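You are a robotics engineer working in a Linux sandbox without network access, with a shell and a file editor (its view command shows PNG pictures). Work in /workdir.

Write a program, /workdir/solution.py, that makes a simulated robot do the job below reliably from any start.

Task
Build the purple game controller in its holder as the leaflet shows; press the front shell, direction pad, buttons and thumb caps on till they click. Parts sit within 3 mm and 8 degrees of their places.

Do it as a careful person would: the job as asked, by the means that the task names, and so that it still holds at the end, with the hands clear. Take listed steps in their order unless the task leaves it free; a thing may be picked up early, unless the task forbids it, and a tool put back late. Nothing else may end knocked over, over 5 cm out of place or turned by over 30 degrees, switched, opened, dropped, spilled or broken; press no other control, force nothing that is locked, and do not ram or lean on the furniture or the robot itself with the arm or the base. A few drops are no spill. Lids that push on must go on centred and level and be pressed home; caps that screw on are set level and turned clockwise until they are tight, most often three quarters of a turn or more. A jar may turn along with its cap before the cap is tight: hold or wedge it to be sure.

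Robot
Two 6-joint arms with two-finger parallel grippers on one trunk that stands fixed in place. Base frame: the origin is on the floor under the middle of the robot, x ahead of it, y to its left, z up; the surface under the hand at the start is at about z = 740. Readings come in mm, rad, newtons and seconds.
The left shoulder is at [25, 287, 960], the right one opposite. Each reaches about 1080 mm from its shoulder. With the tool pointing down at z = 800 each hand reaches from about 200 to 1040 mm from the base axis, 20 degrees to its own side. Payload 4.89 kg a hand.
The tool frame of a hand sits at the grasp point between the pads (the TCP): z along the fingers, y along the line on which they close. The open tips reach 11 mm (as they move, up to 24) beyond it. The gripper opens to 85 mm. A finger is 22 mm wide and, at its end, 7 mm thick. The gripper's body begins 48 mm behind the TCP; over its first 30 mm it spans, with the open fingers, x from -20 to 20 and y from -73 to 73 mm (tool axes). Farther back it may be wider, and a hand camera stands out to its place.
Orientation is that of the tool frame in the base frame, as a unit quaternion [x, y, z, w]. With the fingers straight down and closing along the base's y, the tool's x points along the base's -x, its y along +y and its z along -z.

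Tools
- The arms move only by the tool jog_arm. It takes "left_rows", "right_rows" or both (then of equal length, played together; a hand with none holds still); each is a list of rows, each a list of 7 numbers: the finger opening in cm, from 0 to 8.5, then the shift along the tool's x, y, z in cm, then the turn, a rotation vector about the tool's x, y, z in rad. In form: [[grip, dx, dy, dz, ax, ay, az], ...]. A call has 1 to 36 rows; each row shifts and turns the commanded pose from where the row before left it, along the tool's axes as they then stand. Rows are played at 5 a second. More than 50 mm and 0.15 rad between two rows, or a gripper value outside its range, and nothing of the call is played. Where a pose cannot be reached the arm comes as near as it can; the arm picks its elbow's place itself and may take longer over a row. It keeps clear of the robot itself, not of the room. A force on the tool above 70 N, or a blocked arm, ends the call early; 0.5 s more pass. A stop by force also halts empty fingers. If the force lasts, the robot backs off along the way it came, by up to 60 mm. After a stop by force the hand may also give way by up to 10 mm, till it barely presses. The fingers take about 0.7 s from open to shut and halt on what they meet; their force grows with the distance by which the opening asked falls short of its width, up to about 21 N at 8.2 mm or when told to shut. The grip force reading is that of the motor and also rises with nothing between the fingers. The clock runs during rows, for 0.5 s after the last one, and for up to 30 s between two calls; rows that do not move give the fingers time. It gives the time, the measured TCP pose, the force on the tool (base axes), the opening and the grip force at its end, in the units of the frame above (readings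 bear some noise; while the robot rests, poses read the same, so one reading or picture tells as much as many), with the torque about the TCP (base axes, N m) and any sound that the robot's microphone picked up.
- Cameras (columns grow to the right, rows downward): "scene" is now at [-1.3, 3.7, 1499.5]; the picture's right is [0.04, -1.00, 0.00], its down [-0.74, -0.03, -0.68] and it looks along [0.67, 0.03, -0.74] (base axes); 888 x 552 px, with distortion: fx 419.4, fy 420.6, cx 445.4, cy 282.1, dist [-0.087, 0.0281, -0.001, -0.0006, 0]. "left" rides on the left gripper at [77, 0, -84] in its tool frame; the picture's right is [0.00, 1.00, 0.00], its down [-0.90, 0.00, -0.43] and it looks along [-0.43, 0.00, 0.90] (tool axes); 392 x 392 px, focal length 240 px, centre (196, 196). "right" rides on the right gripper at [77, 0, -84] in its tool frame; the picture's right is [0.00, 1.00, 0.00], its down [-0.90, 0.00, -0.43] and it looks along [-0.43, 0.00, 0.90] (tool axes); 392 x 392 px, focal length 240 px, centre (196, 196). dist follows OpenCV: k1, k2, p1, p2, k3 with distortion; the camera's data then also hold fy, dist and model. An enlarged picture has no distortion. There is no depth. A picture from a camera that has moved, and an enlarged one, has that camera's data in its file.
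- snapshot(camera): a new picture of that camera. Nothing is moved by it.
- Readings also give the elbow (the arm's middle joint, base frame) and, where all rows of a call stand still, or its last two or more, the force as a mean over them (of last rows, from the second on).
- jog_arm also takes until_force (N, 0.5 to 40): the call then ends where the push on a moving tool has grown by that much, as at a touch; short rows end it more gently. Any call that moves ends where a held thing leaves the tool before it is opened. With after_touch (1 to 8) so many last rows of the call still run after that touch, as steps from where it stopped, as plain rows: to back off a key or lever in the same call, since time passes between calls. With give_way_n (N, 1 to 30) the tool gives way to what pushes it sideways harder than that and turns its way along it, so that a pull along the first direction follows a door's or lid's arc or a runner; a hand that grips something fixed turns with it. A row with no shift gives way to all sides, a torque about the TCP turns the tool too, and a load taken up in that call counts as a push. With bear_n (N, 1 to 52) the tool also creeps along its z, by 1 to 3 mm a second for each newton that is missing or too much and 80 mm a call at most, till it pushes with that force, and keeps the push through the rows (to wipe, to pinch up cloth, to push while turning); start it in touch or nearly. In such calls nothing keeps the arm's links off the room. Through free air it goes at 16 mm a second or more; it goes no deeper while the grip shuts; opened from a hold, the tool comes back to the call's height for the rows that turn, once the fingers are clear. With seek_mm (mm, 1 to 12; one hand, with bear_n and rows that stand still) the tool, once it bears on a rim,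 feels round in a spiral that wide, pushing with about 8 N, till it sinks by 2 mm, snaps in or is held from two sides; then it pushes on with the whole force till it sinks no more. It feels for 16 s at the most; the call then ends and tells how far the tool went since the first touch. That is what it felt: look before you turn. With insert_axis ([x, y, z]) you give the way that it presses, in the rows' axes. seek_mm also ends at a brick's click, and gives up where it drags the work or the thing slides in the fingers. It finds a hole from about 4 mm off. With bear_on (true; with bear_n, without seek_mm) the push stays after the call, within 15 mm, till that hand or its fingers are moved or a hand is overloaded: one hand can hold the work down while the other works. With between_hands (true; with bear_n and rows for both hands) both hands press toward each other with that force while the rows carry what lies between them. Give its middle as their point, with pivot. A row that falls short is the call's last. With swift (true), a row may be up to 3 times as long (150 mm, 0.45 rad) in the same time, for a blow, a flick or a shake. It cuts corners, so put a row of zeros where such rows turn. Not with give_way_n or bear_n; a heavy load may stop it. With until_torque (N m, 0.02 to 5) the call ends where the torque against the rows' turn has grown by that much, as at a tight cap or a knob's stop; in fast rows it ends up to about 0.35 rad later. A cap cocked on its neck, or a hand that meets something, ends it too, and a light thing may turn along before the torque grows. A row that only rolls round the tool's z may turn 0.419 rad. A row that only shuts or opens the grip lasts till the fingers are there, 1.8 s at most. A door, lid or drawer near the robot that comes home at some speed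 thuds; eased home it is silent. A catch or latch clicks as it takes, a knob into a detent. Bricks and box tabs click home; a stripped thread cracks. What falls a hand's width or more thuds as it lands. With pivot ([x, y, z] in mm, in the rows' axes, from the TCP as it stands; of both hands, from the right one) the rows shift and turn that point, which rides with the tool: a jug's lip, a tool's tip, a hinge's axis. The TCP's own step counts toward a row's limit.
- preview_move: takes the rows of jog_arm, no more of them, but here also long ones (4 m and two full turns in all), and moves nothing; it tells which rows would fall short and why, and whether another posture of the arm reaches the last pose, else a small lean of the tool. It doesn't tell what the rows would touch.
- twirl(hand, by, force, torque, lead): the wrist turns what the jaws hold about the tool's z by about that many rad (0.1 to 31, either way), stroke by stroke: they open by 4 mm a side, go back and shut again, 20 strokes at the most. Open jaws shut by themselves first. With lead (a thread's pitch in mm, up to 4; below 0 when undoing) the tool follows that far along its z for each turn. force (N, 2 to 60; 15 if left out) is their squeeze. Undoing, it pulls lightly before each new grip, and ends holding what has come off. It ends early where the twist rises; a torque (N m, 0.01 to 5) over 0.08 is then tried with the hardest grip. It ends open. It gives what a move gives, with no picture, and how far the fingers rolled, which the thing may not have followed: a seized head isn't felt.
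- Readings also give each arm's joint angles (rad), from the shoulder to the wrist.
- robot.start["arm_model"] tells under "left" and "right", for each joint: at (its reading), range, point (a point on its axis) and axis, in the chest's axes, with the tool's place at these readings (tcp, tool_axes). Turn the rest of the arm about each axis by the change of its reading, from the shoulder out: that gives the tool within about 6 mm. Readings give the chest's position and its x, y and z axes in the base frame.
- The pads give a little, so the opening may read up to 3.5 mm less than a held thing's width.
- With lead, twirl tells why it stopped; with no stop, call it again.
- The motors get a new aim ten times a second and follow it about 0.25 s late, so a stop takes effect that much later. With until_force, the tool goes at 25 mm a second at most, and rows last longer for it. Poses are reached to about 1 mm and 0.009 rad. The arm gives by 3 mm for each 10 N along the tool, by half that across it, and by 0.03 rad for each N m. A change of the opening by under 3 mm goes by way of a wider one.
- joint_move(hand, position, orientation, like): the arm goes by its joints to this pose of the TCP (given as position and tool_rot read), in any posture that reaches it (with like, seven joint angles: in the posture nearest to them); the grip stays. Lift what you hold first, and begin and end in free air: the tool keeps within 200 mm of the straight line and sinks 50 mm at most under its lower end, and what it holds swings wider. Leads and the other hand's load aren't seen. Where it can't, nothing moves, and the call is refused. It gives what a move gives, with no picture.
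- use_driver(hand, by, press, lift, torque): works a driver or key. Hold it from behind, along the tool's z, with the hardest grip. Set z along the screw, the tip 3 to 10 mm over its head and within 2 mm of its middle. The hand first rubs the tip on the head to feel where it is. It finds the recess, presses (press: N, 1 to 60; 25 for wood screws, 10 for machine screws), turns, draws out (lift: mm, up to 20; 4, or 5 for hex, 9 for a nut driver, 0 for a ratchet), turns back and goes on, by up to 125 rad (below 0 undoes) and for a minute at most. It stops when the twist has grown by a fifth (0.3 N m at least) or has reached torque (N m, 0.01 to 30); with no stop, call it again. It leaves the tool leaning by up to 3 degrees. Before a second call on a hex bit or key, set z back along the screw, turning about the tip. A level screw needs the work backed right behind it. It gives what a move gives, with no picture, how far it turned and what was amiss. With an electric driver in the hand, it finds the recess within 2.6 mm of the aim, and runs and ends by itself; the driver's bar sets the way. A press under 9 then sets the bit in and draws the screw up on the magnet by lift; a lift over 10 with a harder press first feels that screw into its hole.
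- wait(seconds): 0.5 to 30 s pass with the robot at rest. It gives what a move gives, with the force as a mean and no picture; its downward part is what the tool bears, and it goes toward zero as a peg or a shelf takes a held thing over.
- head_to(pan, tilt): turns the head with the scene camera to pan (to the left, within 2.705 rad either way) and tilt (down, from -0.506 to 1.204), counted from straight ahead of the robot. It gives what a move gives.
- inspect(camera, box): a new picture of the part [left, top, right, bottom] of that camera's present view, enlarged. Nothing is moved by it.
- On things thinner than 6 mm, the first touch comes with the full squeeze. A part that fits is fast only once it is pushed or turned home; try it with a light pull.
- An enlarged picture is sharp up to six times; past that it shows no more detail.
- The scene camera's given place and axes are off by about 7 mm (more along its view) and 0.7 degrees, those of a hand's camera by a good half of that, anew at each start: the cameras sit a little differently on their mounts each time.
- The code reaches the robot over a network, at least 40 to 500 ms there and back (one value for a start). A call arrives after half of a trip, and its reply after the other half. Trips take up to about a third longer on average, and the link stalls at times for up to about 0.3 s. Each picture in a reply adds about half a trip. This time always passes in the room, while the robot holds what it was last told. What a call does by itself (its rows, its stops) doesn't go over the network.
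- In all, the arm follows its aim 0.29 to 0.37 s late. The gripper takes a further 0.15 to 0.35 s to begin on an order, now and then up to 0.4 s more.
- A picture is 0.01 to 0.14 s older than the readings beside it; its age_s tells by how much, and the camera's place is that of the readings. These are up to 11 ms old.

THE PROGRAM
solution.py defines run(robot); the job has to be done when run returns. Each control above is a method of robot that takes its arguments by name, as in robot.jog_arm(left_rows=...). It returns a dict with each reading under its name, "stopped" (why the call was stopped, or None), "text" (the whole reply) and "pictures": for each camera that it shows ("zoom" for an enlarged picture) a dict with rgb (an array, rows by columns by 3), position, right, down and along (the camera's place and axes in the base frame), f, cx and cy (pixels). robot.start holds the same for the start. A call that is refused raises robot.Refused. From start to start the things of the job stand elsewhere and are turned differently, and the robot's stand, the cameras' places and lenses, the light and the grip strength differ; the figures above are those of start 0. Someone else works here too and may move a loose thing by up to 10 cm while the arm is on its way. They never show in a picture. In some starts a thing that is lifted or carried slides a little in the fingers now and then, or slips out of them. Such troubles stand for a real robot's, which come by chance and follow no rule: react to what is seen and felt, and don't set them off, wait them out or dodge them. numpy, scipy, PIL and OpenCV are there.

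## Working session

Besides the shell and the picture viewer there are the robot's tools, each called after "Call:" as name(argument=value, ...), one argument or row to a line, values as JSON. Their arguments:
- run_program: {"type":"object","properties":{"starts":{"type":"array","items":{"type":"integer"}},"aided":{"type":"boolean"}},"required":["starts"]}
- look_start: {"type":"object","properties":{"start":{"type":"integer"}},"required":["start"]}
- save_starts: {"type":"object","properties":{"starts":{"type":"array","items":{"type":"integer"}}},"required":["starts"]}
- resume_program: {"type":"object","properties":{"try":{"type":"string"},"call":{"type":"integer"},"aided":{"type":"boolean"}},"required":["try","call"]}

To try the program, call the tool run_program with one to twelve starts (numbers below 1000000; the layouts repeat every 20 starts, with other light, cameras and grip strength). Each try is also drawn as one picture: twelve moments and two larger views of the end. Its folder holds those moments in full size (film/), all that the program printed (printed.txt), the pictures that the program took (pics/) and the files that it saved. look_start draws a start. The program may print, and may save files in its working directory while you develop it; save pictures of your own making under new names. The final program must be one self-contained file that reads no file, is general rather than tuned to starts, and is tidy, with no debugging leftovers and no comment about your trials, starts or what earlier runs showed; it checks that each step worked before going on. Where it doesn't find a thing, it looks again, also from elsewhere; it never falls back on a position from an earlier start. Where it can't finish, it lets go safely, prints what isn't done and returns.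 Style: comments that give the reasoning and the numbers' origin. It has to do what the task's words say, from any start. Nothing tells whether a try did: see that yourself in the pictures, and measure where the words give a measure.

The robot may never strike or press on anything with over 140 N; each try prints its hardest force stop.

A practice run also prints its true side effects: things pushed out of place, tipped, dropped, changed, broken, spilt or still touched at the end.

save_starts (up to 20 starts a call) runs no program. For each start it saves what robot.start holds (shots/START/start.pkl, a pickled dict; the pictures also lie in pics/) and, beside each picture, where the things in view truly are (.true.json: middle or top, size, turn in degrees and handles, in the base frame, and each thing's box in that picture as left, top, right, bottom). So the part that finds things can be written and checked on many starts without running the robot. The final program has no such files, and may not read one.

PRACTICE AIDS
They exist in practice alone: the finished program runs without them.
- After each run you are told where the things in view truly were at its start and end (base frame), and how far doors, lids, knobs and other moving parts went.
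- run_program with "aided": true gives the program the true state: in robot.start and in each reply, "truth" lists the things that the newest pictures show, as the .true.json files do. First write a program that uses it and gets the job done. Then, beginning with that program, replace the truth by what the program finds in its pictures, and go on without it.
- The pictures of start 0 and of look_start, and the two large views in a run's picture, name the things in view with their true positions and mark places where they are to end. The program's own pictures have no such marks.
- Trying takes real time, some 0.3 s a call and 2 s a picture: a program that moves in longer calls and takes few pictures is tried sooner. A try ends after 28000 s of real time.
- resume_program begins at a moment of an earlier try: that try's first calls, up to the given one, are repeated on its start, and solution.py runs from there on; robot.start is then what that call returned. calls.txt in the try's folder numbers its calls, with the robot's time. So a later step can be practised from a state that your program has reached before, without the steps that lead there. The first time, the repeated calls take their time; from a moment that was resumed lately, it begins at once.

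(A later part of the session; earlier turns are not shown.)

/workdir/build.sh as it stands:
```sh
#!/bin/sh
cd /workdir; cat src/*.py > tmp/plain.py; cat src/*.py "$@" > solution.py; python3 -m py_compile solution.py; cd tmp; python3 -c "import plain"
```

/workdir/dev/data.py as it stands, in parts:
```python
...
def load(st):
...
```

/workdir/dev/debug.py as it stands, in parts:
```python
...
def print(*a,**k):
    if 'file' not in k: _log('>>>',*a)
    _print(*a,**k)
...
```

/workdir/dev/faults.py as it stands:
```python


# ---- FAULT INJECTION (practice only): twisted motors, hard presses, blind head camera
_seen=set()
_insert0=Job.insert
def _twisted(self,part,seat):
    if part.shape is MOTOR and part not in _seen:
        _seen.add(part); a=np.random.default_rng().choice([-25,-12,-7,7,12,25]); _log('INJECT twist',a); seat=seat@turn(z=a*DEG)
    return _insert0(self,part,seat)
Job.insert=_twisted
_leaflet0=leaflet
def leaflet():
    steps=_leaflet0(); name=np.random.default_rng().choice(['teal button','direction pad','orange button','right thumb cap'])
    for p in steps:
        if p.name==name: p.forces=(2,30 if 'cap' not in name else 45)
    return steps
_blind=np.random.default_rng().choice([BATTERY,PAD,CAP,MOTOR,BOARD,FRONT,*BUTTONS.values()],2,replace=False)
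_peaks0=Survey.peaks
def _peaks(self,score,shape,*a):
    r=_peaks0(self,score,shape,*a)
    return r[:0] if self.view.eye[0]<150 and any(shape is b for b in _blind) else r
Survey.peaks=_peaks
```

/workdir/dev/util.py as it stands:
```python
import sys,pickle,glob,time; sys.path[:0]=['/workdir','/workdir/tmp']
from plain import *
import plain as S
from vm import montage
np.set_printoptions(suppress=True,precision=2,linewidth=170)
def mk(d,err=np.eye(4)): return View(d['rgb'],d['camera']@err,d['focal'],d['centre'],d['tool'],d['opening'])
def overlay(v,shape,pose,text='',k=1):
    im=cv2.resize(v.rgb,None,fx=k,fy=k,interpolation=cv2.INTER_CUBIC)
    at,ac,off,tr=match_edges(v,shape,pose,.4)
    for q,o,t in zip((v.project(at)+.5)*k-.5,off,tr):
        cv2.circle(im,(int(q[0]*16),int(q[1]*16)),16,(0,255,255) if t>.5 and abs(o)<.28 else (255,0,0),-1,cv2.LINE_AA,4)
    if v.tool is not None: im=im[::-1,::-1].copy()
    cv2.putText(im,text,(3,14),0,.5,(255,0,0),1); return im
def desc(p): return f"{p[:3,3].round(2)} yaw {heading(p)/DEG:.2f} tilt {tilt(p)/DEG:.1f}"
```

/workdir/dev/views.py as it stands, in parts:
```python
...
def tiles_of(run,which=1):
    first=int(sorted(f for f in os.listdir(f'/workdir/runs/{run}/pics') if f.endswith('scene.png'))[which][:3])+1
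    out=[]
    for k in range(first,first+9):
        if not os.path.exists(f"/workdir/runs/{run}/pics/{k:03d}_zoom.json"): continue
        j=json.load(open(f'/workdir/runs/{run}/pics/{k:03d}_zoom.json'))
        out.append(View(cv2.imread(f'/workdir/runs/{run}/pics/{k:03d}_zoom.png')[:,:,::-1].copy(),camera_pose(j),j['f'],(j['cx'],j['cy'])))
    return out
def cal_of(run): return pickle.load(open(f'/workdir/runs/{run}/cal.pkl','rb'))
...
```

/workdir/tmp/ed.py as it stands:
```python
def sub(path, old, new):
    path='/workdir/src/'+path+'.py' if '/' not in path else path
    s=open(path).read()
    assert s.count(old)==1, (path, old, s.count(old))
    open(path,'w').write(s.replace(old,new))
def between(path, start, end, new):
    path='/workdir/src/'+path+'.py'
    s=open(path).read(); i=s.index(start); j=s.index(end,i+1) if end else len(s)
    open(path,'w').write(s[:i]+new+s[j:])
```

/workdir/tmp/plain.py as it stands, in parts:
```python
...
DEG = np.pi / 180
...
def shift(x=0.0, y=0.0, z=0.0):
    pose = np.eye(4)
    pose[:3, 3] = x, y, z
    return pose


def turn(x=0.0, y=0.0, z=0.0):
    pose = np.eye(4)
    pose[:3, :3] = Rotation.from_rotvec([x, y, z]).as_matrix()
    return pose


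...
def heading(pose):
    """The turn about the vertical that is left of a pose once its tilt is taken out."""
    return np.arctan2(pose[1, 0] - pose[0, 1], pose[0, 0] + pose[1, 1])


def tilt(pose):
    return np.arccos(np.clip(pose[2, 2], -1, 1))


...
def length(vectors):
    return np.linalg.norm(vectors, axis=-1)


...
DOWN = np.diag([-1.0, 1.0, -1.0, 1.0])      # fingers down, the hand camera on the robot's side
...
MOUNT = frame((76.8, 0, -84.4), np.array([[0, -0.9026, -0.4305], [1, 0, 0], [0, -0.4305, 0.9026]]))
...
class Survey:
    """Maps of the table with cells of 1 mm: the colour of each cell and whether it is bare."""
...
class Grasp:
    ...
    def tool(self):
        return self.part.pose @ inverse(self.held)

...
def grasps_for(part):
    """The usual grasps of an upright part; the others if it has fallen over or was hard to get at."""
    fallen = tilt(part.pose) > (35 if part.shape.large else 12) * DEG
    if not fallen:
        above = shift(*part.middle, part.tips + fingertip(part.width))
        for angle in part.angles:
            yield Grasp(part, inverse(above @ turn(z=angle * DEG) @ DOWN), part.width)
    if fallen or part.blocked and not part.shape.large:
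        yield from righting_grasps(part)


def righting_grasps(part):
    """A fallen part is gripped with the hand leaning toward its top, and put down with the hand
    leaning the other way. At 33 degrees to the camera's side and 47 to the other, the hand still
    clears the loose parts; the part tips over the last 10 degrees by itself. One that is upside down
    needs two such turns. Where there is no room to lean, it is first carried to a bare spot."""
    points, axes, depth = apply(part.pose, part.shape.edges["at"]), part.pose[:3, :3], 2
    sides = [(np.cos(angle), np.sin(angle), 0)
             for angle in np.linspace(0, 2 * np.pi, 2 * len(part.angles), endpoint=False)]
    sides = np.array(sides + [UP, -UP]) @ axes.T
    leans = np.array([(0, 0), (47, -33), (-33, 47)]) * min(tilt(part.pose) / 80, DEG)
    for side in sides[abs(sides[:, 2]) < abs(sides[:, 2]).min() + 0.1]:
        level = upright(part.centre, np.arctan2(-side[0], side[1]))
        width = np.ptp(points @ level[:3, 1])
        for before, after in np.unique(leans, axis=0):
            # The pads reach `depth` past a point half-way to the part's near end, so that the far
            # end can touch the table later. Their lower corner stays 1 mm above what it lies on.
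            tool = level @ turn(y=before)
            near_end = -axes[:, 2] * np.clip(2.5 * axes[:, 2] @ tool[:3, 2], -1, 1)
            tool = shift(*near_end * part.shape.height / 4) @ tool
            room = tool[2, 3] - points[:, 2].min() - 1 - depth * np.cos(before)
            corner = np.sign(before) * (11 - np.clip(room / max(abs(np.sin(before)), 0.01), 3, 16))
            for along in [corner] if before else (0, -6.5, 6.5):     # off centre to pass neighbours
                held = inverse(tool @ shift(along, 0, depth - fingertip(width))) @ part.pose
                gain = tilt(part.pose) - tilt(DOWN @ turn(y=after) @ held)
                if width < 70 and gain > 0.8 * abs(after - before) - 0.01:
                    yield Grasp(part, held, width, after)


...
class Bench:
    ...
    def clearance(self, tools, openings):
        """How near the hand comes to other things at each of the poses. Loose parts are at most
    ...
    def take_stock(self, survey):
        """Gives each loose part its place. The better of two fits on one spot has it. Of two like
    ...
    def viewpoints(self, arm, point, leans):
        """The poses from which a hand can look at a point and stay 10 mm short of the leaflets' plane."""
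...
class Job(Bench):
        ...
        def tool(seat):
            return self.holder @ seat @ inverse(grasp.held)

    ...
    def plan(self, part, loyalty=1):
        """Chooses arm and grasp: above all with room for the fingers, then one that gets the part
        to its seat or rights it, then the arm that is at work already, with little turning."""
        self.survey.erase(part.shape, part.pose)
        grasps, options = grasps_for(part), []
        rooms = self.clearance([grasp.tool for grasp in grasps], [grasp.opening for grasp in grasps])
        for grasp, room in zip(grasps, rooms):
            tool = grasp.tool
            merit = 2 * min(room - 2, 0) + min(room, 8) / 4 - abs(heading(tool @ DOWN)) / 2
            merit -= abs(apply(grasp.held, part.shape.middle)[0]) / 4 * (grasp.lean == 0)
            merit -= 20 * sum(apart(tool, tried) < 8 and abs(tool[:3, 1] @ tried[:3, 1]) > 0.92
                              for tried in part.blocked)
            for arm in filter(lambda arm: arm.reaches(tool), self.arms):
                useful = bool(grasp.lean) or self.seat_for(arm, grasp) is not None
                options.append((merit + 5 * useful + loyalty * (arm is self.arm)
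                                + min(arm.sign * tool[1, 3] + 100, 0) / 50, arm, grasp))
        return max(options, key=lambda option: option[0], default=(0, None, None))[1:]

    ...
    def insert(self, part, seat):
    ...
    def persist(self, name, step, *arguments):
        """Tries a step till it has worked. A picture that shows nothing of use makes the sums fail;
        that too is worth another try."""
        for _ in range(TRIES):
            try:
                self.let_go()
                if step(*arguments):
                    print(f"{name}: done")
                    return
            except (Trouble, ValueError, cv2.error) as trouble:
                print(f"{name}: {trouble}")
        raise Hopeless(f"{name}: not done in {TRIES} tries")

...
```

Call:
run_program(
  starts=[54,49,44,38,51,40],
  aided=true,
)

```text
start 54: the program crashed; ended at 64 s after 49 calls; force stops 0; side effects: none; picture: runs/025_start54/film.png
truly, at the start (base frame, mm): rumble motor middle [598.0, -198.0, 752.0], turned -112.0 degrees; rumble motor middle [554.0, 227.0, 752.0], turned 85.0 degrees; battery pack middle [838.0, 175.0, 744.0], turned -22.0 degrees; stick board middle [413.0, -212.0, 759.0], turned -11.0 degrees; purple front shell middle [682.0, -290.0, 748.0], turned -88.0 degrees; white thumb cap middle [756.0, -31.0, 749.0], turned -86.0 degrees; white thumb cap middle [699.0, 84.0, 749.0], turned -98.0 degrees; direction pad middle [482.0, -3.0, 747.0], turned 116.0 degrees; orange face button middle [688.0, 191.0, 747.0], turned -45.0 degrees; teal face button middle [543.0, -102.0, 747.0], turned -62.0 degrees; pink face button middle [578.0, 87.0, 747.0], turned -68.0 degrees; yellow face button middle [532.0, -186.0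, 747.0], turned -86.0 degrees; white face button middle [540.0, -49.0, 747.0], turned -93.0 degrees; dust washer middle [581.0, 305.0, 761.0], turned -90.0 degrees; shaft cover middle [645.0, 305.0, 764.0], turned -90.0 degrees; peg stand middle [645.0, 305.0, 751.0], turned -90.0 degrees
truly, at the end (base frame, mm): rumble motor middle [598.0, -198.0, 752.0], turned -112.0 degrees; rumble motor middle [554.0, 227.0, 752.0], turned 85.0 degrees; battery pack middle [838.0, 175.0, 744.0], turned -22.0 degrees; stick board middle [413.0, -212.0, 759.0], turned -11.0 degrees; purple front shell middle [682.0, -290.0, 748.0], turned -88.0 degrees; white thumb cap middle [756.0, -31.0, 749.0], turned -86.0 degrees; white thumb cap middle [699.0, 84.0, 749.0], turned -98.0 degrees; direction pad middle [482.0, -3.0, 747.0], turned 116.0 degrees; orange face button middle [688.0, 191.0, 747.0], turned -45.0 degrees; teal face button middle [543.0, -102.0, 747.0], turned -62.0 degrees; pink face button middle [578.0, 87.0, 747.0], turned -68.0 degrees; yellow face button middle [532.0, -186.0, 747.0], turned -86.0 degrees; white face button middle [540.0, -49.0, 747.0], turned -93.0 degrees; arcade stick case middle [645.0, 490.0, 783.0], turned -90.0 degrees; dust washer middle [581.0, 305.0, 761.0], turned -90.0 degrees; shaft cover middle [645.0, 305.0, 764.0], turned -90.0 degrees
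finding the holder: done
taking the hands away: done
Traceback (most recent call last):
  File "solution.py", line 1667, in run
    job.build()
    ~~~~~~~~~^^
  File "solution.py", line 1656, in build
    self.persist(part.name, self.fit_part, part)
    ~~~~~~~~~~~~^^^^^^^^^^^^^^^^^^^^^^^^^^^^^^^^
  File "solution.py", line 1646, in persist
    if step(*arguments):
       ~~~~^^^^^^^^^^^^
  File "solution.py", line 1623, in fit_part
    if not (part.clicks or part.felt) and self.find(part) and not self.sunk(part):
                                          ~~~~~~~~~^^^^^^
  File "solution.py", line 1316, in find
    if self.uncover(part):
       ~~~~~~~~~~~~^^^^^^
  File "solution.py", line 1344, in uncover
    if suspect and self.confirm(cover) and cover.pose[2, 3] > TABLE + 2:
                   ~~~~~~~~~~~~^^^^^^^
  File "solution.py", line 1332, in confirm
    arm, grasp = self.plan(part)
                 ~~~~~~~~~^^^^^^
  File "solution.py", line 1695, in g
    r=f(self,*a,**k)
  File "solution.py", line 1365, in plan
    rooms = self.clearance([grasp.tool for grasp in grasps], [grasp.opening for grasp in grasps])
  File "solution.py", line 1154, in clearance
    heights = points[..., 2] - TABLE
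              ~~~~~~^^^^^^^^
IndexError: index 2 is out of bounds for axis 0 with size 0

start 49: the program crashed; ended at 73 s after 39 calls; force stops 0; side effects: none; picture: runs/025_start49/film.png
truly, at the start (base frame, mm): rumble motor middle [756.0, 182.0, 752.0], turned -117.0 degrees; rumble motor middle [422.0, 173.0, 752.0], turned 74.0 degrees; battery pack middle [817.0, 264.0, 744.0], turned -130.0 degrees; stick board middle [485.0, -273.0, 750.0], turned 32.0 degrees; purple front shell middle [730.0, -171.0, 748.0], turned -109.0 degrees; white thumb cap middle [688.0, 199.0, 749.0], turned -97.0 degrees; white thumb cap middle [671.0, 262.0, 749.0], turned -75.0 degrees; direction pad middle [532.0, 141.0, 747.0], turned -95.0 degrees; orange face button middle [567.0, 262.0, 747.0], turned -100.0 degrees; teal face button middle [511.0, 42.0, 747.0], turned 59.0 degrees; pink face button middle [512.0, 84.0, 747.0], turned -87.0 degrees; yellow face button middle [501.0, -40.0, 747.0], turned -64.0 degrees; white face button middle [546.0, 47.0, 747.0], turned -85.0 degrees; ball top middle [709.0, 405.0, 764.0], turned -90.0 degrees; shaft cover middle [645.0, 405.0, 764.0], turned -90.0 degrees; peg stand middle [645.0, 405.0, 751.0], turned -90.0 degrees
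truly, at the end (base frame, mm): rumble motor middle [756.0, 182.0, 752.0], turned -117.0 degrees; rumble motor middle [422.0, 173.0, 752.0], turned 74.0 degrees; battery pack middle [817.0, 264.0, 744.0], turned -130.0 degrees; stick board middle [485.0, -273.0, 750.0], turned 32.0 degrees; purple front shell middle [730.0, -171.0, 748.0], turned -109.0 degrees; white thumb cap middle [688.0, 199.0, 749.0], turned -97.0 degrees; white thumb cap middle [671.0, 262.0, 749.0], turned -75.0 degrees; direction pad middle [532.0, 141.0, 747.0], turned -95.0 degrees; orange face button middle [567.0, 262.0, 747.0], turned -100.0 degrees; teal face button middle [511.0, 42.0, 747.0], turned 59.0 degrees; pink face button middle [512.0, 84.0, 747.0], turned -87.0 degrees; yellow face button middle [501.0, -40.0, 747.0], turned -64.0 degrees; white face button middle [546.0, 47.0, 747.0], turned -85.0 degrees; dust washer middle [581.0, 405.0, 761.0], turned -90.0 degrees; arcade stick case middle [645.0, 590.0, 783.0], turned -90.0 degrees; shaft cover middle [645.0, 405.0, 764.0], turned -90.0 degrees
finding the holder: done
taking the hands away: done
Traceback (most recent call last):
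  File "solution.py", line 1667, in run
    job.build()
    ~~~~~~~~~^^
  File "solution.py", line 1656, in build
    self.persist(part.name, self.fit_part, part)
    ~~~~~~~~~~~~^^^^^^^^^^^^^^^^^^^^^^^^^^^^^^^^
  File "solution.py", line 1646, in persist
    if step(*arguments):
       ~~~~^^^^^^^^^^^^
  File "solution.py", line 1623, in fit_part
    if not (part.clicks or part.felt) and self.find(part) and not self.sunk(part):
                                          ~~~~~~~~~^^^^^^
  File "solution.py", line 1312, in find
    if part.pose is not None and not self.uncover(part) and self.confirm(part):
                                                            ~~~~~~~~~~~~^^^^^^
  File "solution.py", line 1332, in confirm
    arm, grasp = self.plan(part)
                 ~~~~~~~~~^^^^^^
  File "solution.py", line 1695, in g
    r=f(self,*a,**k)
  File "solution.py", line 1365, in plan
    rooms = self.clearance([grasp.tool for grasp in grasps], [grasp.opening for grasp in grasps])
  File "solution.py", line 1154, in clearance
    heights = points[..., 2] - TABLE
              ~~~~~~^^^^^^^^
IndexError: index 2 is out of bounds for axis 0 with size 0

start 44: the program crashed; ended at 74 s after 39 calls; force stops 0; side effects: none; picture: runs/025_start44/film.png
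truly, at the start (base frame, mm): rumble motor middle [495.0, 162.0, 752.0], turned 35.0 degrees; rumble motor middle [738.0, 108.0, 752.0], turned 129.0 degrees; battery pack middle [813.0, 149.0, 744.0], turned 31.0 degrees; stick board middle [762.0, -77.0, 750.0], turned 114.0 degrees; purple front shell middle [716.0, -258.0, 748.0], turned 12.0 degrees; white thumb cap middle [686.0, 81.0, 749.0], turned -75.0 degrees; white thumb cap middle [635.0, 139.0, 749.0], turned -55.0 degrees; direction pad middle [509.0, 90.0, 747.0], turned -54.0 degrees; orange face button middle [556.0, 197.0, 747.0], turned -54.0 degrees; teal face button middle [571.0, -179.0, 747.0], turned -70.0 degrees; pink face button middle [600.0, 85.0, 747.0], turned 179.0 degrees; yellow face button middle [524.0, -103.0, 747.0], turned -56.0 degrees; white face button middle [524.0, -69.0, 747.0], turned -128.0 degrees; board rest middle [569.0, -250.0, 747.0], turned -90.0 degrees; dust washer middle [581.0, 305.0, 761.0], turned -90.0 degrees; shaft cover middle [645.0, 305.0, 764.0], turned -90.0 degrees
truly, at the end (base frame, mm): rumble motor middle [495.0, 162.0, 752.0], turned 35.0 degrees; rumble motor middle [738.0, 108.0, 752.0], turned 129.0 degrees; battery pack middle [813.0, 149.0, 744.0], turned 31.0 degrees; stick board middle [762.0, -77.0, 750.0], turned 114.0 degrees; purple front shell middle [716.0, -258.0, 748.0], turned 12.0 degrees; white thumb cap middle [686.0, 81.0, 749.0], turned -75.0 degrees; white thumb cap middle [635.0, 139.0, 749.0], turned -55.0 degrees; direction pad middle [509.0, 90.0, 747.0], turned -54.0 degrees; orange face button middle [556.0, 197.0, 747.0], turned -54.0 degrees; teal face button middle [571.0, -179.0, 747.0], turned -70.0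 degrees; pink face button middle [600.0, 85.0, 747.0], turned 179.0 degrees; yellow face button middle [524.0, -103.0, 747.0], turned -56.0 degrees; white face button middle [524.0, -69.0, 747.0], turned -128.0 degrees; arcade stick case middle [645.0, 490.0, 783.0], turned -90.0 degrees; dust washer middle [581.0, 305.0, 761.0], turned -90.0 degrees; shaft cover middle [645.0, 305.0, 764.0], turned -90.0 degrees
finding the holder: done
taking the hands away: done
Traceback (most recent call last):
  File "solution.py", line 1667, in run
    job.build()
    ~~~~~~~~~^^
  File "solution.py", line 1656, in build
    self.persist(part.name, self.fit_part, part)
    ~~~~~~~~~~~~^^^^^^^^^^^^^^^^^^^^^^^^^^^^^^^^
  File "solution.py", line 1646, in persist
    if step(*arguments):
       ~~~~^^^^^^^^^^^^
  File "solution.py", line 1623, in fit_part
    if not (part.clicks or part.felt) and self.find(part) and not self.sunk(part):
                                          ~~~~~~~~~^^^^^^
  File "solution.py", line 1312, in find
    if part.pose is not None and not self.uncover(part) and self.confirm(part):
                                                            ~~~~~~~~~~~~^^^^^^
  File "solution.py", line 1332, in confirm
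    arm, grasp = self.plan(part)
                 ~~~~~~~~~^^^^^^
  File "solution.py", line 1695, in g
    r=f(self,*a,**k)
  File "solution.py", line 1365, in plan
    rooms = self.clearance([grasp.tool for grasp in grasps], [grasp.opening for grasp in grasps])
  File "solution.py", line 1154, in clearance
    heights = points[..., 2] - TABLE
              ~~~~~~^^^^^^^^
IndexError: index 2 is out of bounds for axis 0 with size 0

start 38: the program crashed; ended at 65 s after 49 calls; force stops 0; side effects: none; picture: runs/025_start38/film.png
truly, at the start (base frame, mm): rumble motor middle [892.0, 210.0, 752.0], turned 6.0 degrees; rumble motor middle [869.0, 330.0, 752.0], turned 156.0 degrees; battery pack middle [875.0, 36.0, 744.0], turned 4.0 degrees; stick board middle [682.0, -136.0, 764.0], turned -44.0 degrees; purple front shell middle [847.0, -114.0, 748.0], turned -93.0 degrees; white thumb cap middle [818.0, 245.0, 749.0], turned -80.0 degrees; white thumb cap middle [705.0, 278.0, 749.0], turned -61.0 degrees; direction pad middle [583.0, 120.0, 747.0], turned -123.0 degrees; orange face button middle [547.0, 187.0, 747.0], turned -88.0 degrees; teal face button middle [681.0, -31.0, 747.0], turned -91.0 degrees; pink face button middle [655.0, 163.0, 747.0], turned -109.0 degrees; yellow face button middle [605.0, 61.0, 747.0], turned -120.0 degrees; white face button middle [657.0, 199.0, 747.0], turned -116.0 degrees; board rest middle [663.0, -101.0, 747.0], turned -60.0 degrees; dust washer middle [681.0, 455.0, 761.0], turned -90.0 degrees; shaft cover middle [745.0, 455.0, 764.0], turned -90.0 degrees
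truly, at the end (base frame, mm): rumble motor middle [892.0, 210.0, 752.0], turned 6.0 degrees; rumble motor middle [869.0, 330.0, 752.0], turned 156.0 degrees; battery pack middle [875.0, 36.0, 744.0], turned 4.0 degrees; stick board middle [682.0, -136.0, 764.0], turned -44.0 degrees; purple front shell middle [847.0, -114.0, 748.0], turned -93.0 degrees; white thumb cap middle [818.0, 245.0, 749.0], turned -80.0 degrees; white thumb cap middle [705.0, 278.0, 749.0], turned -61.0 degrees; direction pad middle [583.0, 120.0, 747.0], turned -123.0 degrees; orange face button middle [547.0, 187.0, 747.0], turned -88.0 degrees; teal face button middle [681.0, -31.0, 747.0], turned -91.0 degrees; pink face button middle [655.0, 163.0, 747.0], turned -109.0 degrees; yellow face button middle [605.0, 61.0, 747.0], turned -120.0 degrees; white face button middle [657.0, 199.0, 747.0], turned -116.0 degrees; dust washer middle [681.0, 455.0, 761.0], turned -90.0 degrees; shaft cover middle [745.0, 455.0, 764.0], turned -90.0 degrees; peg stand middle [745.0, 455.0, 751.0], turned -90.0 degrees
finding the holder: done
taking the hands away: done
Traceback (most recent call last):
  File "solution.py", line 1667, in run
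    job.build()
    ~~~~~~~~~^^
  File "solution.py", line 1656, in build
    self.persist(part.name, self.fit_part, part)
    ~~~~~~~~~~~~^^^^^^^^^^^^^^^^^^^^^^^^^^^^^^^^
  File "solution.py", line 1646, in persist
    if step(*arguments):
       ~~~~^^^^^^^^^^^^
  File "solution.py", line 1623, in fit_part
    if not (part.clicks or part.felt) and self.find(part) and not self.sunk(part):
                                          ~~~~~~~~~^^^^^^
  File "solution.py", line 1316, in find
    if self.uncover(part):
       ~~~~~~~~~~~~^^^^^^
  File "solution.py", line 1344, in uncover
    if suspect and self.confirm(cover) and cover.pose[2, 3] > TABLE + 2:
                   ~~~~~~~~~~~~^^^^^^^
  File "solution.py", line 1332, in confirm
    arm, grasp = self.plan(part)
                 ~~~~~~~~~^^^^^^
  File "solution.py", line 1695, in g
    r=f(self,*a,**k)
  File "solution.py", line 1365, in plan
    rooms = self.clearance([grasp.tool for grasp in grasps], [grasp.opening for grasp in grasps])
  File "solution.py", line 1154, in clearance
    heights = points[..., 2] - TABLE
              ~~~~~~^^^^^^^^
IndexError: index 2 is out of bounds for axis 0 with size 0

start 51: the program crashed; ended at 70 s after 39 calls; force stops 0; side effects: none; picture: runs/025_start51/film.png
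truly, at the start (base frame, mm): rumble motor middle [394.0, 180.0, 752.0], turned -133.0 degrees; rumble motor middle [735.0, 199.0, 752.0], turned 124.0 degrees; battery pack middle [438.0, 37.0, 744.0], turned 27.0 degrees; stick board middle [523.0, 46.0, 758.0], turned 121.0 degrees; purple front shell middle [689.0, -215.0, 748.0], turned 75.0 degrees; white thumb cap middle [723.0, 145.0, 749.0], turned -71.0 degrees; white thumb cap middle [662.0, 247.0, 749.0], turned 65.0 degrees; direction pad middle [536.0, 146.0, 747.0], turned -102.0 degrees; orange face button middle [539.0, 209.0, 747.0], turned 39.0 degrees; teal face button middle [524.0, -39.0, 747.0], turned -85.0 degrees; pink face button middle [652.0, 161.0, 747.0], turned -102.0 degrees; yellow face button middle [548.0, -116.0, 747.0], turned -86.0 degrees; ball top middle [709.0, 355.0, 764.0], turned -90.0 degrees; shaft cover middle [645.0, 355.0, 764.0], turned -90.0 degrees; peg stand middle [645.0, 355.0, 751.0], turned -90.0 degrees; dust washer middle [581.0, 355.0, 761.0], turned -90.0 degrees
truly, at the end (base frame, mm): rumble motor middle [394.0, 180.0, 752.0], turned -133.0 degrees; rumble motor middle [735.0, 199.0, 752.0], turned 124.0 degrees; battery pack middle [438.0, 37.0, 744.0], turned 27.0 degrees; stick board middle [523.0, 46.0, 758.0], turned 121.0 degrees; purple front shell middle [689.0, -215.0, 748.0], turned 75.0 degrees; white thumb cap middle [723.0, 145.0, 749.0], turned -71.0 degrees; white thumb cap middle [662.0, 247.0, 749.0], turned 65.0 degrees; direction pad middle [536.0, 146.0, 747.0], turned -102.0 degrees; orange face button middle [539.0, 209.0, 747.0], turned 39.0 degrees; teal face button middle [524.0, -39.0, 747.0], turned -85.0 degrees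; pink face button middle [652.0, 161.0, 747.0], turned -102.0 degrees; yellow face button middle [548.0, -116.0, 747.0], turned -86.0 degrees; arcade stick case middle [645.0, 540.0, 783.0], turned -90.0 degrees; dust washer middle [581.0, 355.0, 761.0], turned -90.0 degrees; shaft cover middle [645.0, 355.0, 764.0], turned -90.0 degrees; peg stand middle [645.0, 355.0, 751.0], turned -90.0 degrees
finding the holder: done
taking the hands away: done
Traceback (most recent call last):
  File "solution.py", line 1667, in run
    job.build()
    ~~~~~~~~~^^
  File "solution.py", line 1656, in build
    self.persist(part.name, self.fit_part, part)
    ~~~~~~~~~~~~^^^^^^^^^^^^^^^^^^^^^^^^^^^^^^^^
  File "solution.py", line 1646, in persist
    if step(*arguments):
       ~~~~^^^^^^^^^^^^
  File "solution.py", line 1623, in fit_part
    if not (part.clicks or part.felt) and self.find(part) and not self.sunk(part):
                                          ~~~~~~~~~^^^^^^
  File "solution.py", line 1312, in find
    if part.pose is not None and not self.uncover(part) and self.confirm(part):
                                                            ~~~~~~~~~~~~^^^^^^
  File "solution.py", line 1332, in confirm
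    arm, grasp = self.plan(part)
                 ~~~~~~~~~^^^^^^
  File "solution.py", line 1695, in g
    r=f(self,*a,**k)
  File "solution.py", line 1365, in plan
    rooms = self.clearance([grasp.tool for grasp in grasps], [grasp.opening for grasp in grasps])
  File "solution.py", line 1154, in clearance
    heights = points[..., 2] - TABLE
              ~~~~~~^^^^^^^^
IndexError: index 2 is out of bounds for axis 0 with size 0

start 40: the program crashed; ended at 60 s after 39 calls; force stops 0; side effects: none; picture: runs/025_start40/film.png
truly, at the start (base frame, mm): rumble motor middle [762.0, 184.0, 752.0], turned 173.0 degrees; rumble motor middle [906.0, 193.0, 752.0], turned 151.0 degrees; battery pack middle [573.0, 214.0, 744.0], turned -30.0 degrees; stick board middle [628.0, -240.0, 750.0], turned -166.0 degrees; purple front shell middle [827.0, -258.0, 748.0], turned -94.0 degrees; white thumb cap middle [731.0, 95.0, 749.0], turned -82.0 degrees; white thumb cap middle [817.0, 103.0, 749.0], turned -64.0 degrees; direction pad middle [635.0, 57.0, 747.0], turned 98.0 degrees; orange face button middle [699.0, 133.0, 747.0], turned -79.0 degrees; teal face button middle [708.0, -166.0, 747.0], turned -102.0 degrees; pink face button middle [631.0, -36.0, 747.0], turned -49.0 degrees; yellow face button middle [631.0, -90.0, 747.0], turned -89.0 degrees; white face button middle [674.0, 1.0, 747.0], turned 160.0 degrees; dust washer middle [731.0, 305.0, 761.0], turned -90.0 degrees; shaft cover middle [795.0, 305.0, 764.0], turned -90.0 degrees; peg stand middle [795.0, 305.0, 751.0], turned -90.0 degrees
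truly, at the end (base frame, mm): rumble motor middle [762.0, 184.0, 752.0], turned 173.0 degrees; rumble motor middle [906.0, 193.0, 752.0], turned 151.0 degrees; battery pack middle [573.0, 214.0, 744.0], turned -30.0 degrees; stick board middle [628.0, -240.0, 750.0], turned -166.0 degrees; purple front shell middle [827.0, -258.0, 748.0], turned -94.0 degrees; white thumb cap middle [731.0, 95.0, 749.0], turned -82.0 degrees; white thumb cap middle [817.0, 103.0, 749.0], turned -64.0 degrees; direction pad middle [635.0, 57.0, 747.0], turned 98.0 degrees; orange face button middle [699.0, 133.0, 747.0], turned -79.0 degrees; teal face button middle [708.0, -166.0, 747.0], turned -102.0 degrees; pink face button middle [631.0, -36.0, 747.0], turned -49.0 degrees; yellow face button middle [631.0, -90.0, 747.0], turned -89.0 degrees; white face button middle [674.0, 1.0, 747.0], turned 160.0 degrees
finding the holder: done
taking the hands away: done
Traceback (most recent call last):
  File "solution.py", line 1667, in run
    job.build()
    ~~~~~~~~~^^
  File "solution.py", line 1656, in build
    self.persist(part.name, self.fit_part, part)
    ~~~~~~~~~~~~^^^^^^^^^^^^^^^^^^^^^^^^^^^^^^^^
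  File "solution.py", line 1646, in persist
    if step(*arguments):
       ~~~~^^^^^^^^^^^^
  File "solution.py", line 1623, in fit_part
    if not (part.clicks or part.felt) and self.find(part) and not self.sunk(part):
                                          ~~~~~~~~~^^^^^^
  File "solution.py", line 1312, in find
    if part.pose is not None and not self.uncover(part) and self.confirm(part):
                                                            ~~~~~~~~~~~~^^^^^^
  File "solution.py", line 1332, in confirm
    arm, grasp = self.plan(part)
                 ~~~~~~~~~^^^^^^
  File "solution.py", line 1695, in g
    r=f(self,*a,**k)
  File "solution.py", line 1365, in plan
    rooms = self.clearance([grasp.tool for grasp in grasps], [grasp.opening for grasp in grasps])
  File "solution.py", line 1154, in clearance
    heights = points[..., 2] - TABLE
              ~~~~~~^^^^^^^^
IndexError: index 2 is out of bounds for axis 0 with size 0
```

```bash
cd /workdir; python3 - <<'E'
import sys; sys.path.insert(0,'tmp')
from ed import *
sub('i_job','grasps, options = grasps_for(part), []\n','''grasps, options = list(grasps_for(part)), []
        if not grasps:
            return None, None
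''')
sub('i_job','except (Trouble, ValueError, cv2.error)','except (Trouble, ValueError, IndexError, cv2.error)')
E
./build.sh dev/debug.py dev/faults.py; cat > dev/smoke.py <<'E'
from views import *
class R:
    Refused=RuntimeError
    def __init__(s,st): s.start=pickle.load(open(f'/workdir/shots/{st%20}/start.pkl','rb'))
def job_of(r):
    j=Job(R(int(r.split('start')[1]))); cal=cal_of(r); j.holder=cal['holder']; j.survey=j.first_survey=Survey(tiles_of(r),cal['correction']); j.take_stock(j.survey); return j
if __name__=='__main__':
  for r in sys.argv[1:]:
    j=job_of(r); print(r,'back',j.survey.back)
    for p in j.parts:
        if p.pose is None: continue
        t=time.time(); a,g=j.plan(p); vp=list(j.viewpoints(a,p.centre,[0])); near=sum(length((v@MOUNT)[:3,3]-p.centre)<180 for v in vp)
        p.blocked.append(g.tool); a2,g2=j.plan(p)
        print(' ',p.name,a.side,round(heading(g.tool@DOWN)/DEG),'views',len(vp),near,'| blocked:',round(heading(g2.tool@DOWN)/DEG),g2.lean,round(g2.width,1),round(time.time()-t,1))
  pad=j.parts[5]; pad.pose=shift(690.84,141.11,745.09)@turn(z=-4.9*DEG); pad.blocked=[]
  for p in j.parts[:5]: p.done=True
  for k in range(3):
    a,g=j.plan(pad); print(round(heading(g.tool@DOWN)/DEG),g.lean,g.width,g.held[:3,3],j.clearance([g.tool],[g.opening])); pad.blocked.append(g.tool)
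E
cd dev; python3 smoke.py 016_start54 024_start78
```

```text
016_start54 back 805.0
  left motor right 7 views 51 17 | blocked: -23 None 21.6 0.3
  right motor left -5 views 51 17 | blocked: 25 None 21.6 0.2
  battery left 68 views 22 0 | blocked: -22 1.2380636750075122e-08 27.9 0.1
  board right 78 views 51 17 | blocked: 78 None 59.5 0.1
  front shell right -88 views 51 17 | blocked: -88 None 58 0.1
  direction pad left 26 views 51 17 | blocked: -19 1.2380636750075122e-08 26.0 0.1
  white button left 0 views 51 17 | blocked: -30 None 12 0.5
  yellow button right 0 views 51 17 | blocked: 30 None 12 0.5
  pink button left 0 views 51 17 | blocked: -30 None 12 0.6
  teal button left 0 views 51 17 | blocked: 30 -8.692787505371893e-09 11.9 0.5
  orange button left 0 views 51 17 | blocked: 30 None 12 0.5
  left thumb cap left -60 views 51 17 | blocked: 38 -6.146728992462159e-09 20.3 0.6
  right thumb cap left 0 views 51 17 | blocked: -30 None 18.6 0.4
024_start78 back 926.0
  left motor left 7 views 49 17 | blocked: -23 None 21.6 0.3
  right motor left 6 views 51 17 | blocked: -24 None 21.6 0.2
  battery left 94 views 40 17 | blocked: 4 1.2380636750075122e-08 27.9 0.1
  board left 47 views 49 17 | blocked: 47 None 59.5 0.1
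  front shell right 87 views 50 17 | blocked: 87 None 58 0.1
  direction pad left 57 views 51 17 | blocked: -78 8.754432201385498e-09 26.0 0.1
  white button left -45 views 51 17 | blocked: 0 8.754432201385498e-09 12.0 0.6
  yellow button left 75 views 51 17 | blocked: -75 None 12 0.5
  pink button left 0 views 51 17 | blocked: -30 None 12 0.5
  teal button left 30 views 51 17 | blocked: 60 None 12 0.6
  orange button left 0 views 51 17 | blocked: -30 None 12 0.5
  left thumb cap left 0 views 51 17 | blocked: 30 None 18.6 0.4
  right thumb cap left 0 views 51 17 | blocked: 30 None 18.6 0.3
-5 None 28 [ 0.   0.  31.5] [-22.61]
40 0.0 26.021529547664898 [-6.5   0.   32.12] [-1.]
40 0.0 26.021529547664898 [-6.5   0.   32.12] [-1.]
```

```bash
cd /workdir; python3 - <<'E'
import sys; sys.path.insert(0,'tmp')
from ed import *
sub('g_parts','yield from righting_grasps(part)','yield from righting_grasps(part, fallen * tilt(part.pose))')
sub('g_parts','def righting_grasps(part):','def righting_grasps(part, by):')
sub('g_parts','min(tilt(part.pose) / 80, DEG)','min(by / 80, DEG)')
E
./build.sh dev/debug.py dev/faults.py; cd dev; python3 smoke.py 024_start78
```

```text
024_start78 back 926.0
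  left motor left 7 views 49 17 | blocked: -23 None 21.6 0.2
  right motor left 6 views 51 17 | blocked: -24 None 21.6 0.2
  battery left 94 views 40 17 | blocked: 4 0.0 27.9 0.1
  board left 47 views 49 17 | blocked: 47 None 59.5 0.1
  front shell right 87 views 50 17 | blocked: 87 None 58 0.1
  direction pad left 57 views 51 17 | blocked: -33 None 28 0.1
  white button left -45 views 51 17 | blocked: 0 None 12 0.5
  yellow button left 75 views 51 17 | blocked: -75 None 12 0.4
  pink button left 0 views 51 17 | blocked: -30 None 12 0.4
  teal button left 30 views 51 17 | blocked: 60 None 12 0.4
  orange button left 0 views 51 17 | blocked: -30 None 12 0.4
  left thumb cap left 0 views 51 17 | blocked: 30 None 18.6 0.3
  right thumb cap left 0 views 51 17 | blocked: 30 None 18.6 0.3
-5 None 28 [ 0.   0.  31.5] [-22.61]
40 0.0 26.021529547664898 [-6.5   0.   32.12] [-1.]
40 0.0 26.021529547664898 [-6.5   0.   32.12] [-1.]
```

Call:
run_program(
  starts=[54,49,38,51],
  aided=true,
)

```text
start 54: the program ran to its end; ended at 710 s after 451 calls; force stops 0; side effects: none; picture: runs/026_start54/film.png
truly, at the start (base frame, mm): rumble motor middle [598.0, -198.0, 752.0], turned -112.0 degrees; rumble motor middle [554.0, 227.0, 752.0], turned 85.0 degrees; battery pack middle [838.0, 175.0, 744.0], turned -22.0 degrees; stick board middle [413.0, -212.0, 759.0], turned -11.0 degrees; purple front shell middle [682.0, -290.0, 748.0], turned -88.0 degrees; white thumb cap middle [756.0, -31.0, 749.0], turned -86.0 degrees; white thumb cap middle [699.0, 84.0, 749.0], turned -98.0 degrees; direction pad middle [482.0, -3.0, 747.0], turned 116.0 degrees; orange face button middle [688.0, 191.0, 747.0], turned -45.0 degrees; teal face button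 middle [543.0, -102.0, 747.0], turned -62.0 degrees; pink face button middle [578.0, 87.0, 747.0], turned -68.0 degrees; yellow face button middle [532.0, -186.0, 747.0], turned -86.0 degrees; white face button middle [540.0, -49.0, 747.0], turned -93.0 degrees; dust washer middle [581.0, 305.0, 761.0], turned -90.0 degrees; shaft cover middle [645.0, 305.0, 764.0], turned -90.0 degrees; peg stand middle [645.0, 305.0, 751.0], turned -90.0 degrees
truly, at the end (base frame, mm): rumble motor middle [617.0, -114.0, 762.0], turned -91.0 degrees; rumble motor middle [618.0, 16.0, 762.0], turned -89.0 degrees; battery pack middle [665.0, -50.0, 752.0], turned -90.0 degrees; stick board middle [665.0, -49.0, 769.0], turned -90.0 degrees; purple front shell middle [647.0, -49.0, 771.0], turned -91.0 degrees; white thumb cap middle [756.0, -31.0, 749.0], turned -86.0 degrees; white thumb cap middle [699.0, 84.0, 749.0], turned -98.0 degrees; direction pad middle [671.0, 0.0, 776.0], turned 90.0 degrees; orange face button middle [688.0, 191.0, 747.0], turned -45.0 degrees; teal face button middle [543.0, -102.0, 747.0], turned -62.0 degrees; pink face button middle [578.0, 87.0, 747.0], turned -68.0 degrees; yellow face button middle [532.0, -186.0, 747.0], turned -86.0 degrees; white face button middle [540.0, -49.0, 747.0], turned -93.0 degrees; arcade stick case middle [645.0, 490.0, 783.0], turned -90.0 degrees; dust washer middle [581.0, 305.0, 761.0], turned -90.0 degrees; shaft cover middle [645.0, 305.0, 764.0], turned -90.0 degrees
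finding the holder: done
left motor: done
right motor: done
battery: done
board: done
front shell: done
direction pad: the right arm fell short of its aim
direction pad: the right arm fell short of its aim
direction pad: the right arm fell short of its aim
direction pad: the right arm fell short of its aim
direction pad: the right arm fell short of its aim
direction pad: the right arm fell short of its aim
direction pad: the right arm fell short of its aim
direction pad: the right arm fell short of its aim
direction pad: the right arm fell short of its aim
direction pad: the right arm fell short of its aim
direction pad: the right arm fell short of its aim
direction pad: the right arm fell short of its aim
direction pad: the right arm fell short of its aim
direction pad: the right arm fell short of its aim
direction pad: the right arm fell short of its aim
direction pad: the right arm fell short of its aim
Stopped. direction pad: not done in 16 tries.
Not fitted: direction pad, white button, yellow button, pink button, teal button, orange button, left thumb cap, right thumb cap
taking the hands away: done

start 49: the program ran to its end; ended at 953 s after 536 calls; force stops 0; side effects: none; picture: runs/026_start49/film.png
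truly, at the start (base frame, mm): rumble motor middle [756.0, 182.0, 752.0], turned -117.0 degrees; rumble motor middle [422.0, 173.0, 752.0], turned 74.0 degrees; battery pack middle [817.0, 264.0, 744.0], turned -130.0 degrees; stick board middle [485.0, -273.0, 750.0], turned 32.0 degrees; purple front shell middle [730.0, -171.0, 748.0], turned -109.0 degrees; white thumb cap middle [688.0, 199.0, 749.0], turned -97.0 degrees; white thumb cap middle [671.0, 262.0, 749.0], turned -75.0 degrees; direction pad middle [532.0, 141.0, 747.0], turned -95.0 degrees; orange face button middle [567.0, 262.0, 747.0], turned -100.0 degrees; teal face button middle [511.0, 42.0, 747.0], turned 59.0 degrees; pink face button middle [512.0, 84.0, 747.0], turned -87.0 degrees; yellow face button middle [501.0, -40.0, 747.0], turned -64.0 degrees; white face button middle [546.0, 47.0, 747.0], turned -85.0 degrees; ball top middle [709.0, 405.0, 764.0], turned -90.0 degrees; shaft cover middle [645.0, 405.0, 764.0], turned -90.0 degrees; peg stand middle [645.0, 405.0, 751.0], turned -90.0 degrees
truly, at the end (base frame, mm): rumble motor middle [618.0, -16.0, 762.0], turned -92.0 degrees; battery pack middle [665.0, 50.0, 752.0], turned -90.0 degrees; stick board middle [665.0, 50.0, 769.0], turned -90.0 degrees; purple front shell middle [647.0, 49.0, 771.0], turned -89.0 degrees; white thumb cap middle [688.0, 199.0, 749.0], turned -97.0 degrees; white thumb cap middle [671.0, 262.0, 749.0], turned -75.0 degrees; direction pad middle [671.0, 99.0, 776.0], turned -90.0 degrees; orange face button middle [567.0, 262.0, 747.0], turned -100.0 degrees; teal face button middle [672.0, -12.0, 776.0], turned 58.0 degrees; pink face button middle [659.0, 0.0, 776.0], turned -138.0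 degrees; yellow face button middle [671.0, 13.0, 776.0], turned -68.0 degrees; white face button middle [677.0, 50.0, 776.0], turned -82.0 degrees; dust washer middle [581.0, 405.0, 761.0], turned -90.0 degrees; arcade stick case middle [645.0, 590.0, 783.0], turned -90.0 degrees; shaft cover middle [645.0, 405.0, 764.0], turned -90.0 degrees; peg stand middle [645.0, 405.0, 751.0], turned -90.0 degrees
finding the holder: done
left motor: done
right motor: done
battery: done
board: done
front shell: done
direction pad: done
white button: done
yellow button: done
pink button: done
teal button: the left arm fell short of its aim
teal button: the left arm fell short of its aim
teal button: the left arm fell short of its aim
teal button: the left arm fell short of its aim
teal button: the left arm fell short of its aim
teal button: the left arm fell short of its aim
teal button: the left arm fell short of its aim
teal button: the left arm fell short of its aim
teal button: the left arm fell short of its aim
teal button: the left arm fell short of its aim
teal button: the left arm fell short of its aim
teal button: the left arm fell short of its aim
teal button: the left arm fell short of its aim
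teal button: the left arm fell short of its aim
teal button: the left arm fell short of its aim
teal button: the left arm fell short of its aim
Stopped. teal button: not done in 16 tries.
Not fitted: teal button, orange button, left thumb cap, right thumb cap
taking the hands away: done

start 38: the program ran to its end; ended at 799 s after 544 calls; force stops 0; side effects: none; picture: runs/026_start38/film.png
truly, at the start (base frame, mm): rumble motor middle [892.0, 210.0, 752.0], turned 6.0 degrees; rumble motor middle [869.0, 330.0, 752.0], turned 156.0 degrees; battery pack middle [875.0, 36.0, 744.0], turned 4.0 degrees; stick board middle [682.0, -136.0, 764.0], turned -44.0 degrees; purple front shell middle [847.0, -114.0, 748.0], turned -93.0 degrees; white thumb cap middle [818.0, 245.0, 749.0], turned -80.0 degrees; white thumb cap middle [705.0, 278.0, 749.0], turned -61.0 degrees; direction pad middle [583.0, 120.0, 747.0], turned -123.0 degrees; orange face button middle [547.0, 187.0, 747.0], turned -88.0 degrees; teal face button middle [681.0, -31.0, 747.0], turned -91.0 degrees; pink face button middle [655.0, 163.0, 747.0], turned -109.0 degrees; yellow face button middle [605.0, 61.0, 747.0], turned -120.0 degrees; white face button middle [657.0, 199.0, 747.0], turned -116.0 degrees; board rest middle [663.0, -101.0, 747.0], turned -60.0 degrees; dust washer middle [681.0, 455.0, 761.0], turned -90.0 degrees; shaft cover middle [745.0, 455.0, 764.0], turned -90.0 degrees
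truly, at the end (base frame, mm): rumble motor middle [717.0, 34.0, 762.0], turned -90.0 degrees; rumble motor middle [718.0, 164.0, 762.0], turned -90.0 degrees; stick board middle [765.0, 99.0, 769.0], turned -91.0 degrees; purple front shell middle [747.0, 99.0, 771.0], turned -90.0 degrees; white thumb cap middle [753.0, 76.0, 782.0], turned -78.0 degrees; white thumb cap middle [754.0, 122.0, 782.0], turned -61.0 degrees; direction pad middle [771.0, 148.0, 776.0], turned -180.0 degrees; orange face button middle [783.0, 50.0, 776.0], turned -165.0 degrees; teal face button middle [771.0, 37.0, 776.0], turned -123.0 degrees; pink face button middle [758.0, 50.0, 776.0], turned -105.0 degrees; yellow face button middle [771.0, 62.0, 776.0], turned -121.0 degrees; white face button middle [777.0, 99.0, 776.0], turned -76.0 degrees; dust washer middle [681.0, 455.0, 761.0], turned -90.0 degrees; shaft cover middle [745.0, 455.0, 764.0], turned -90.0 degrees; peg stand middle [745.0, 455.0, 751.0], turned -90.0 degrees; seam brush middle [705.0, -710.0, 753.0], turned 0.0 degrees
finding the holder: done
left motor: done
right motor: done
battery: done
board: done
front shell: done
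direction pad: done
white button: done
yellow button: done
pink button: done
teal button: done
orange button: done
left thumb cap: done
right thumb cap: the left arm fell short of its aim
right thumb cap: the left arm fell short of its aim
right thumb cap: the left arm fell short of its aim
right thumb cap: the left arm fell short of its aim
right thumb cap: the left arm fell short of its aim
right thumb cap: the left arm fell short of its aim
right thumb cap: the left arm fell short of its aim
right thumb cap: the left arm fell short of its aim
right thumb cap: the left arm fell short of its aim
right thumb cap: the left arm fell short of its aim
right thumb cap: the left arm fell short of its aim
right thumb cap: the left arm fell short of its aim
right thumb cap: the left arm fell short of its aim
right thumb cap: the left arm fell short of its aim
right thumb cap: the left arm fell short of its aim
right thumb cap: the left arm fell short of its aim
Stopped. right thumb cap: not done in 16 tries.
Not fitted: right thumb cap
taking the hands away: done

start 51: the program ran to its end; ended at 1600 s after 924 calls; force stops 0; side effects: none; picture: runs/026_start51/film.png
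truly, at the start (base frame, mm): rumble motor middle [394.0, 180.0, 752.0], turned -133.0 degrees; rumble motor middle [735.0, 199.0, 752.0], turned 124.0 degrees; battery pack middle [438.0, 37.0, 744.0], turned 27.0 degrees; stick board middle [523.0, 46.0, 758.0], turned 121.0 degrees; purple front shell middle [689.0, -215.0, 748.0], turned 75.0 degrees; white thumb cap middle [723.0, 145.0, 749.0], turned -71.0 degrees; white thumb cap middle [662.0, 247.0, 749.0], turned 65.0 degrees; direction pad middle [536.0, 146.0, 747.0], turned -102.0 degrees; orange face button middle [539.0, 209.0, 747.0], turned 39.0 degrees; teal face button middle [524.0, -39.0, 747.0], turned -85.0 degrees; pink face button middle [652.0, 161.0, 747.0], turned -102.0 degrees; yellow face button middle [548.0, -116.0, 747.0], turned -86.0 degrees; ball top middle [709.0, 355.0, 764.0], turned -90.0 degrees; shaft cover middle [645.0, 355.0, 764.0], turned -90.0 degrees; peg stand middle [645.0, 355.0, 751.0], turned -90.0 degrees; dust washer middle [581.0, 355.0, 761.0], turned -90.0 degrees
truly, at the end (base frame, mm): rumble motor middle [617.0, -66.0, 762.0], turned -91.0 degrees; stick board middle [664.0, -1.0, 769.0], turned -90.0 degrees; purple front shell middle [647.0, -1.0, 771.0], turned -90.0 degrees; white thumb cap middle [723.0, 145.0, 749.0], turned -71.0 degrees; white thumb cap middle [662.0, 247.0, 749.0], turned 65.0 degrees; direction pad middle [671.0, 48.0, 776.0], turned -90.0 degrees; orange face button middle [683.0, -50.0, 776.0], turned 46.0 degrees; teal face button middle [671.0, -63.0, 776.0], turned -7.0 degrees; pink face button middle [658.0, -50.0, 776.0], turned -105.0 degrees; yellow face button middle [671.0, -38.0, 776.0], turned -166.0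 degrees; white face button middle [677.0, -1.0, 776.0], turned -134.0 degrees; arcade stick case middle [645.0, 540.0, 783.0], turned -90.0 degrees; dust washer middle [581.0, 355.0, 761.0], turned -90.0 degrees; shaft cover middle [645.0, 355.0, 764.0], turned -90.0 degrees; peg stand middle [645.0, 355.0, 751.0], turned -90.0 degrees; ball top middle [709.0, 355.0, 764.0], turned -90.0 degrees
finding the holder: done
left motor: done
right motor: done
battery: the arm stopped in row 18 (left hand): the held thing left the tool; the commanded pose is now the measured one
battery: done
board: it does not sink into its place
board: done
front shell: done
direction pad: done
white button: the fingers stand at 0.3 mm, not at its 12.9 mm
white button: the fingers stand at 0.1 mm, not at its 12.7 mm
white button: the fingers stand at 0.0 mm, not at its 12.4 mm
white button: the fingers stand at 0.0 mm, not at its 12.0 mm
white button: done
yellow button: done
pink button: done
teal button: the arm stopped in row 10 (left hand): the held thing left the tool; the commanded pose is now the measured one
teal button: done
orange button: the left arm fell short of its aim
orange button: the left arm fell short of its aim
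orange button: the left arm fell short of its aim
orange button: the left arm fell short of its aim
orange button: the left arm fell short of its aim
orange button: the left arm fell short of its aim
orange button: the left arm fell short of its aim
orange button: the left arm fell short of its aim
orange button: the left arm fell short of its aim
orange button: the left arm fell short of its aim
orange button: the left arm fell short of its aim
orange button: the left arm fell short of its aim
orange button: the left arm fell short of its aim
orange button: the left arm fell short of its aim
orange button: the left arm fell short of its aim
orange button: the left arm fell short of its aim
Stopped. orange button: not done in 16 tries.
Not fitted: orange button, left thumb cap, right thumb cap
taking the hands away: done
```

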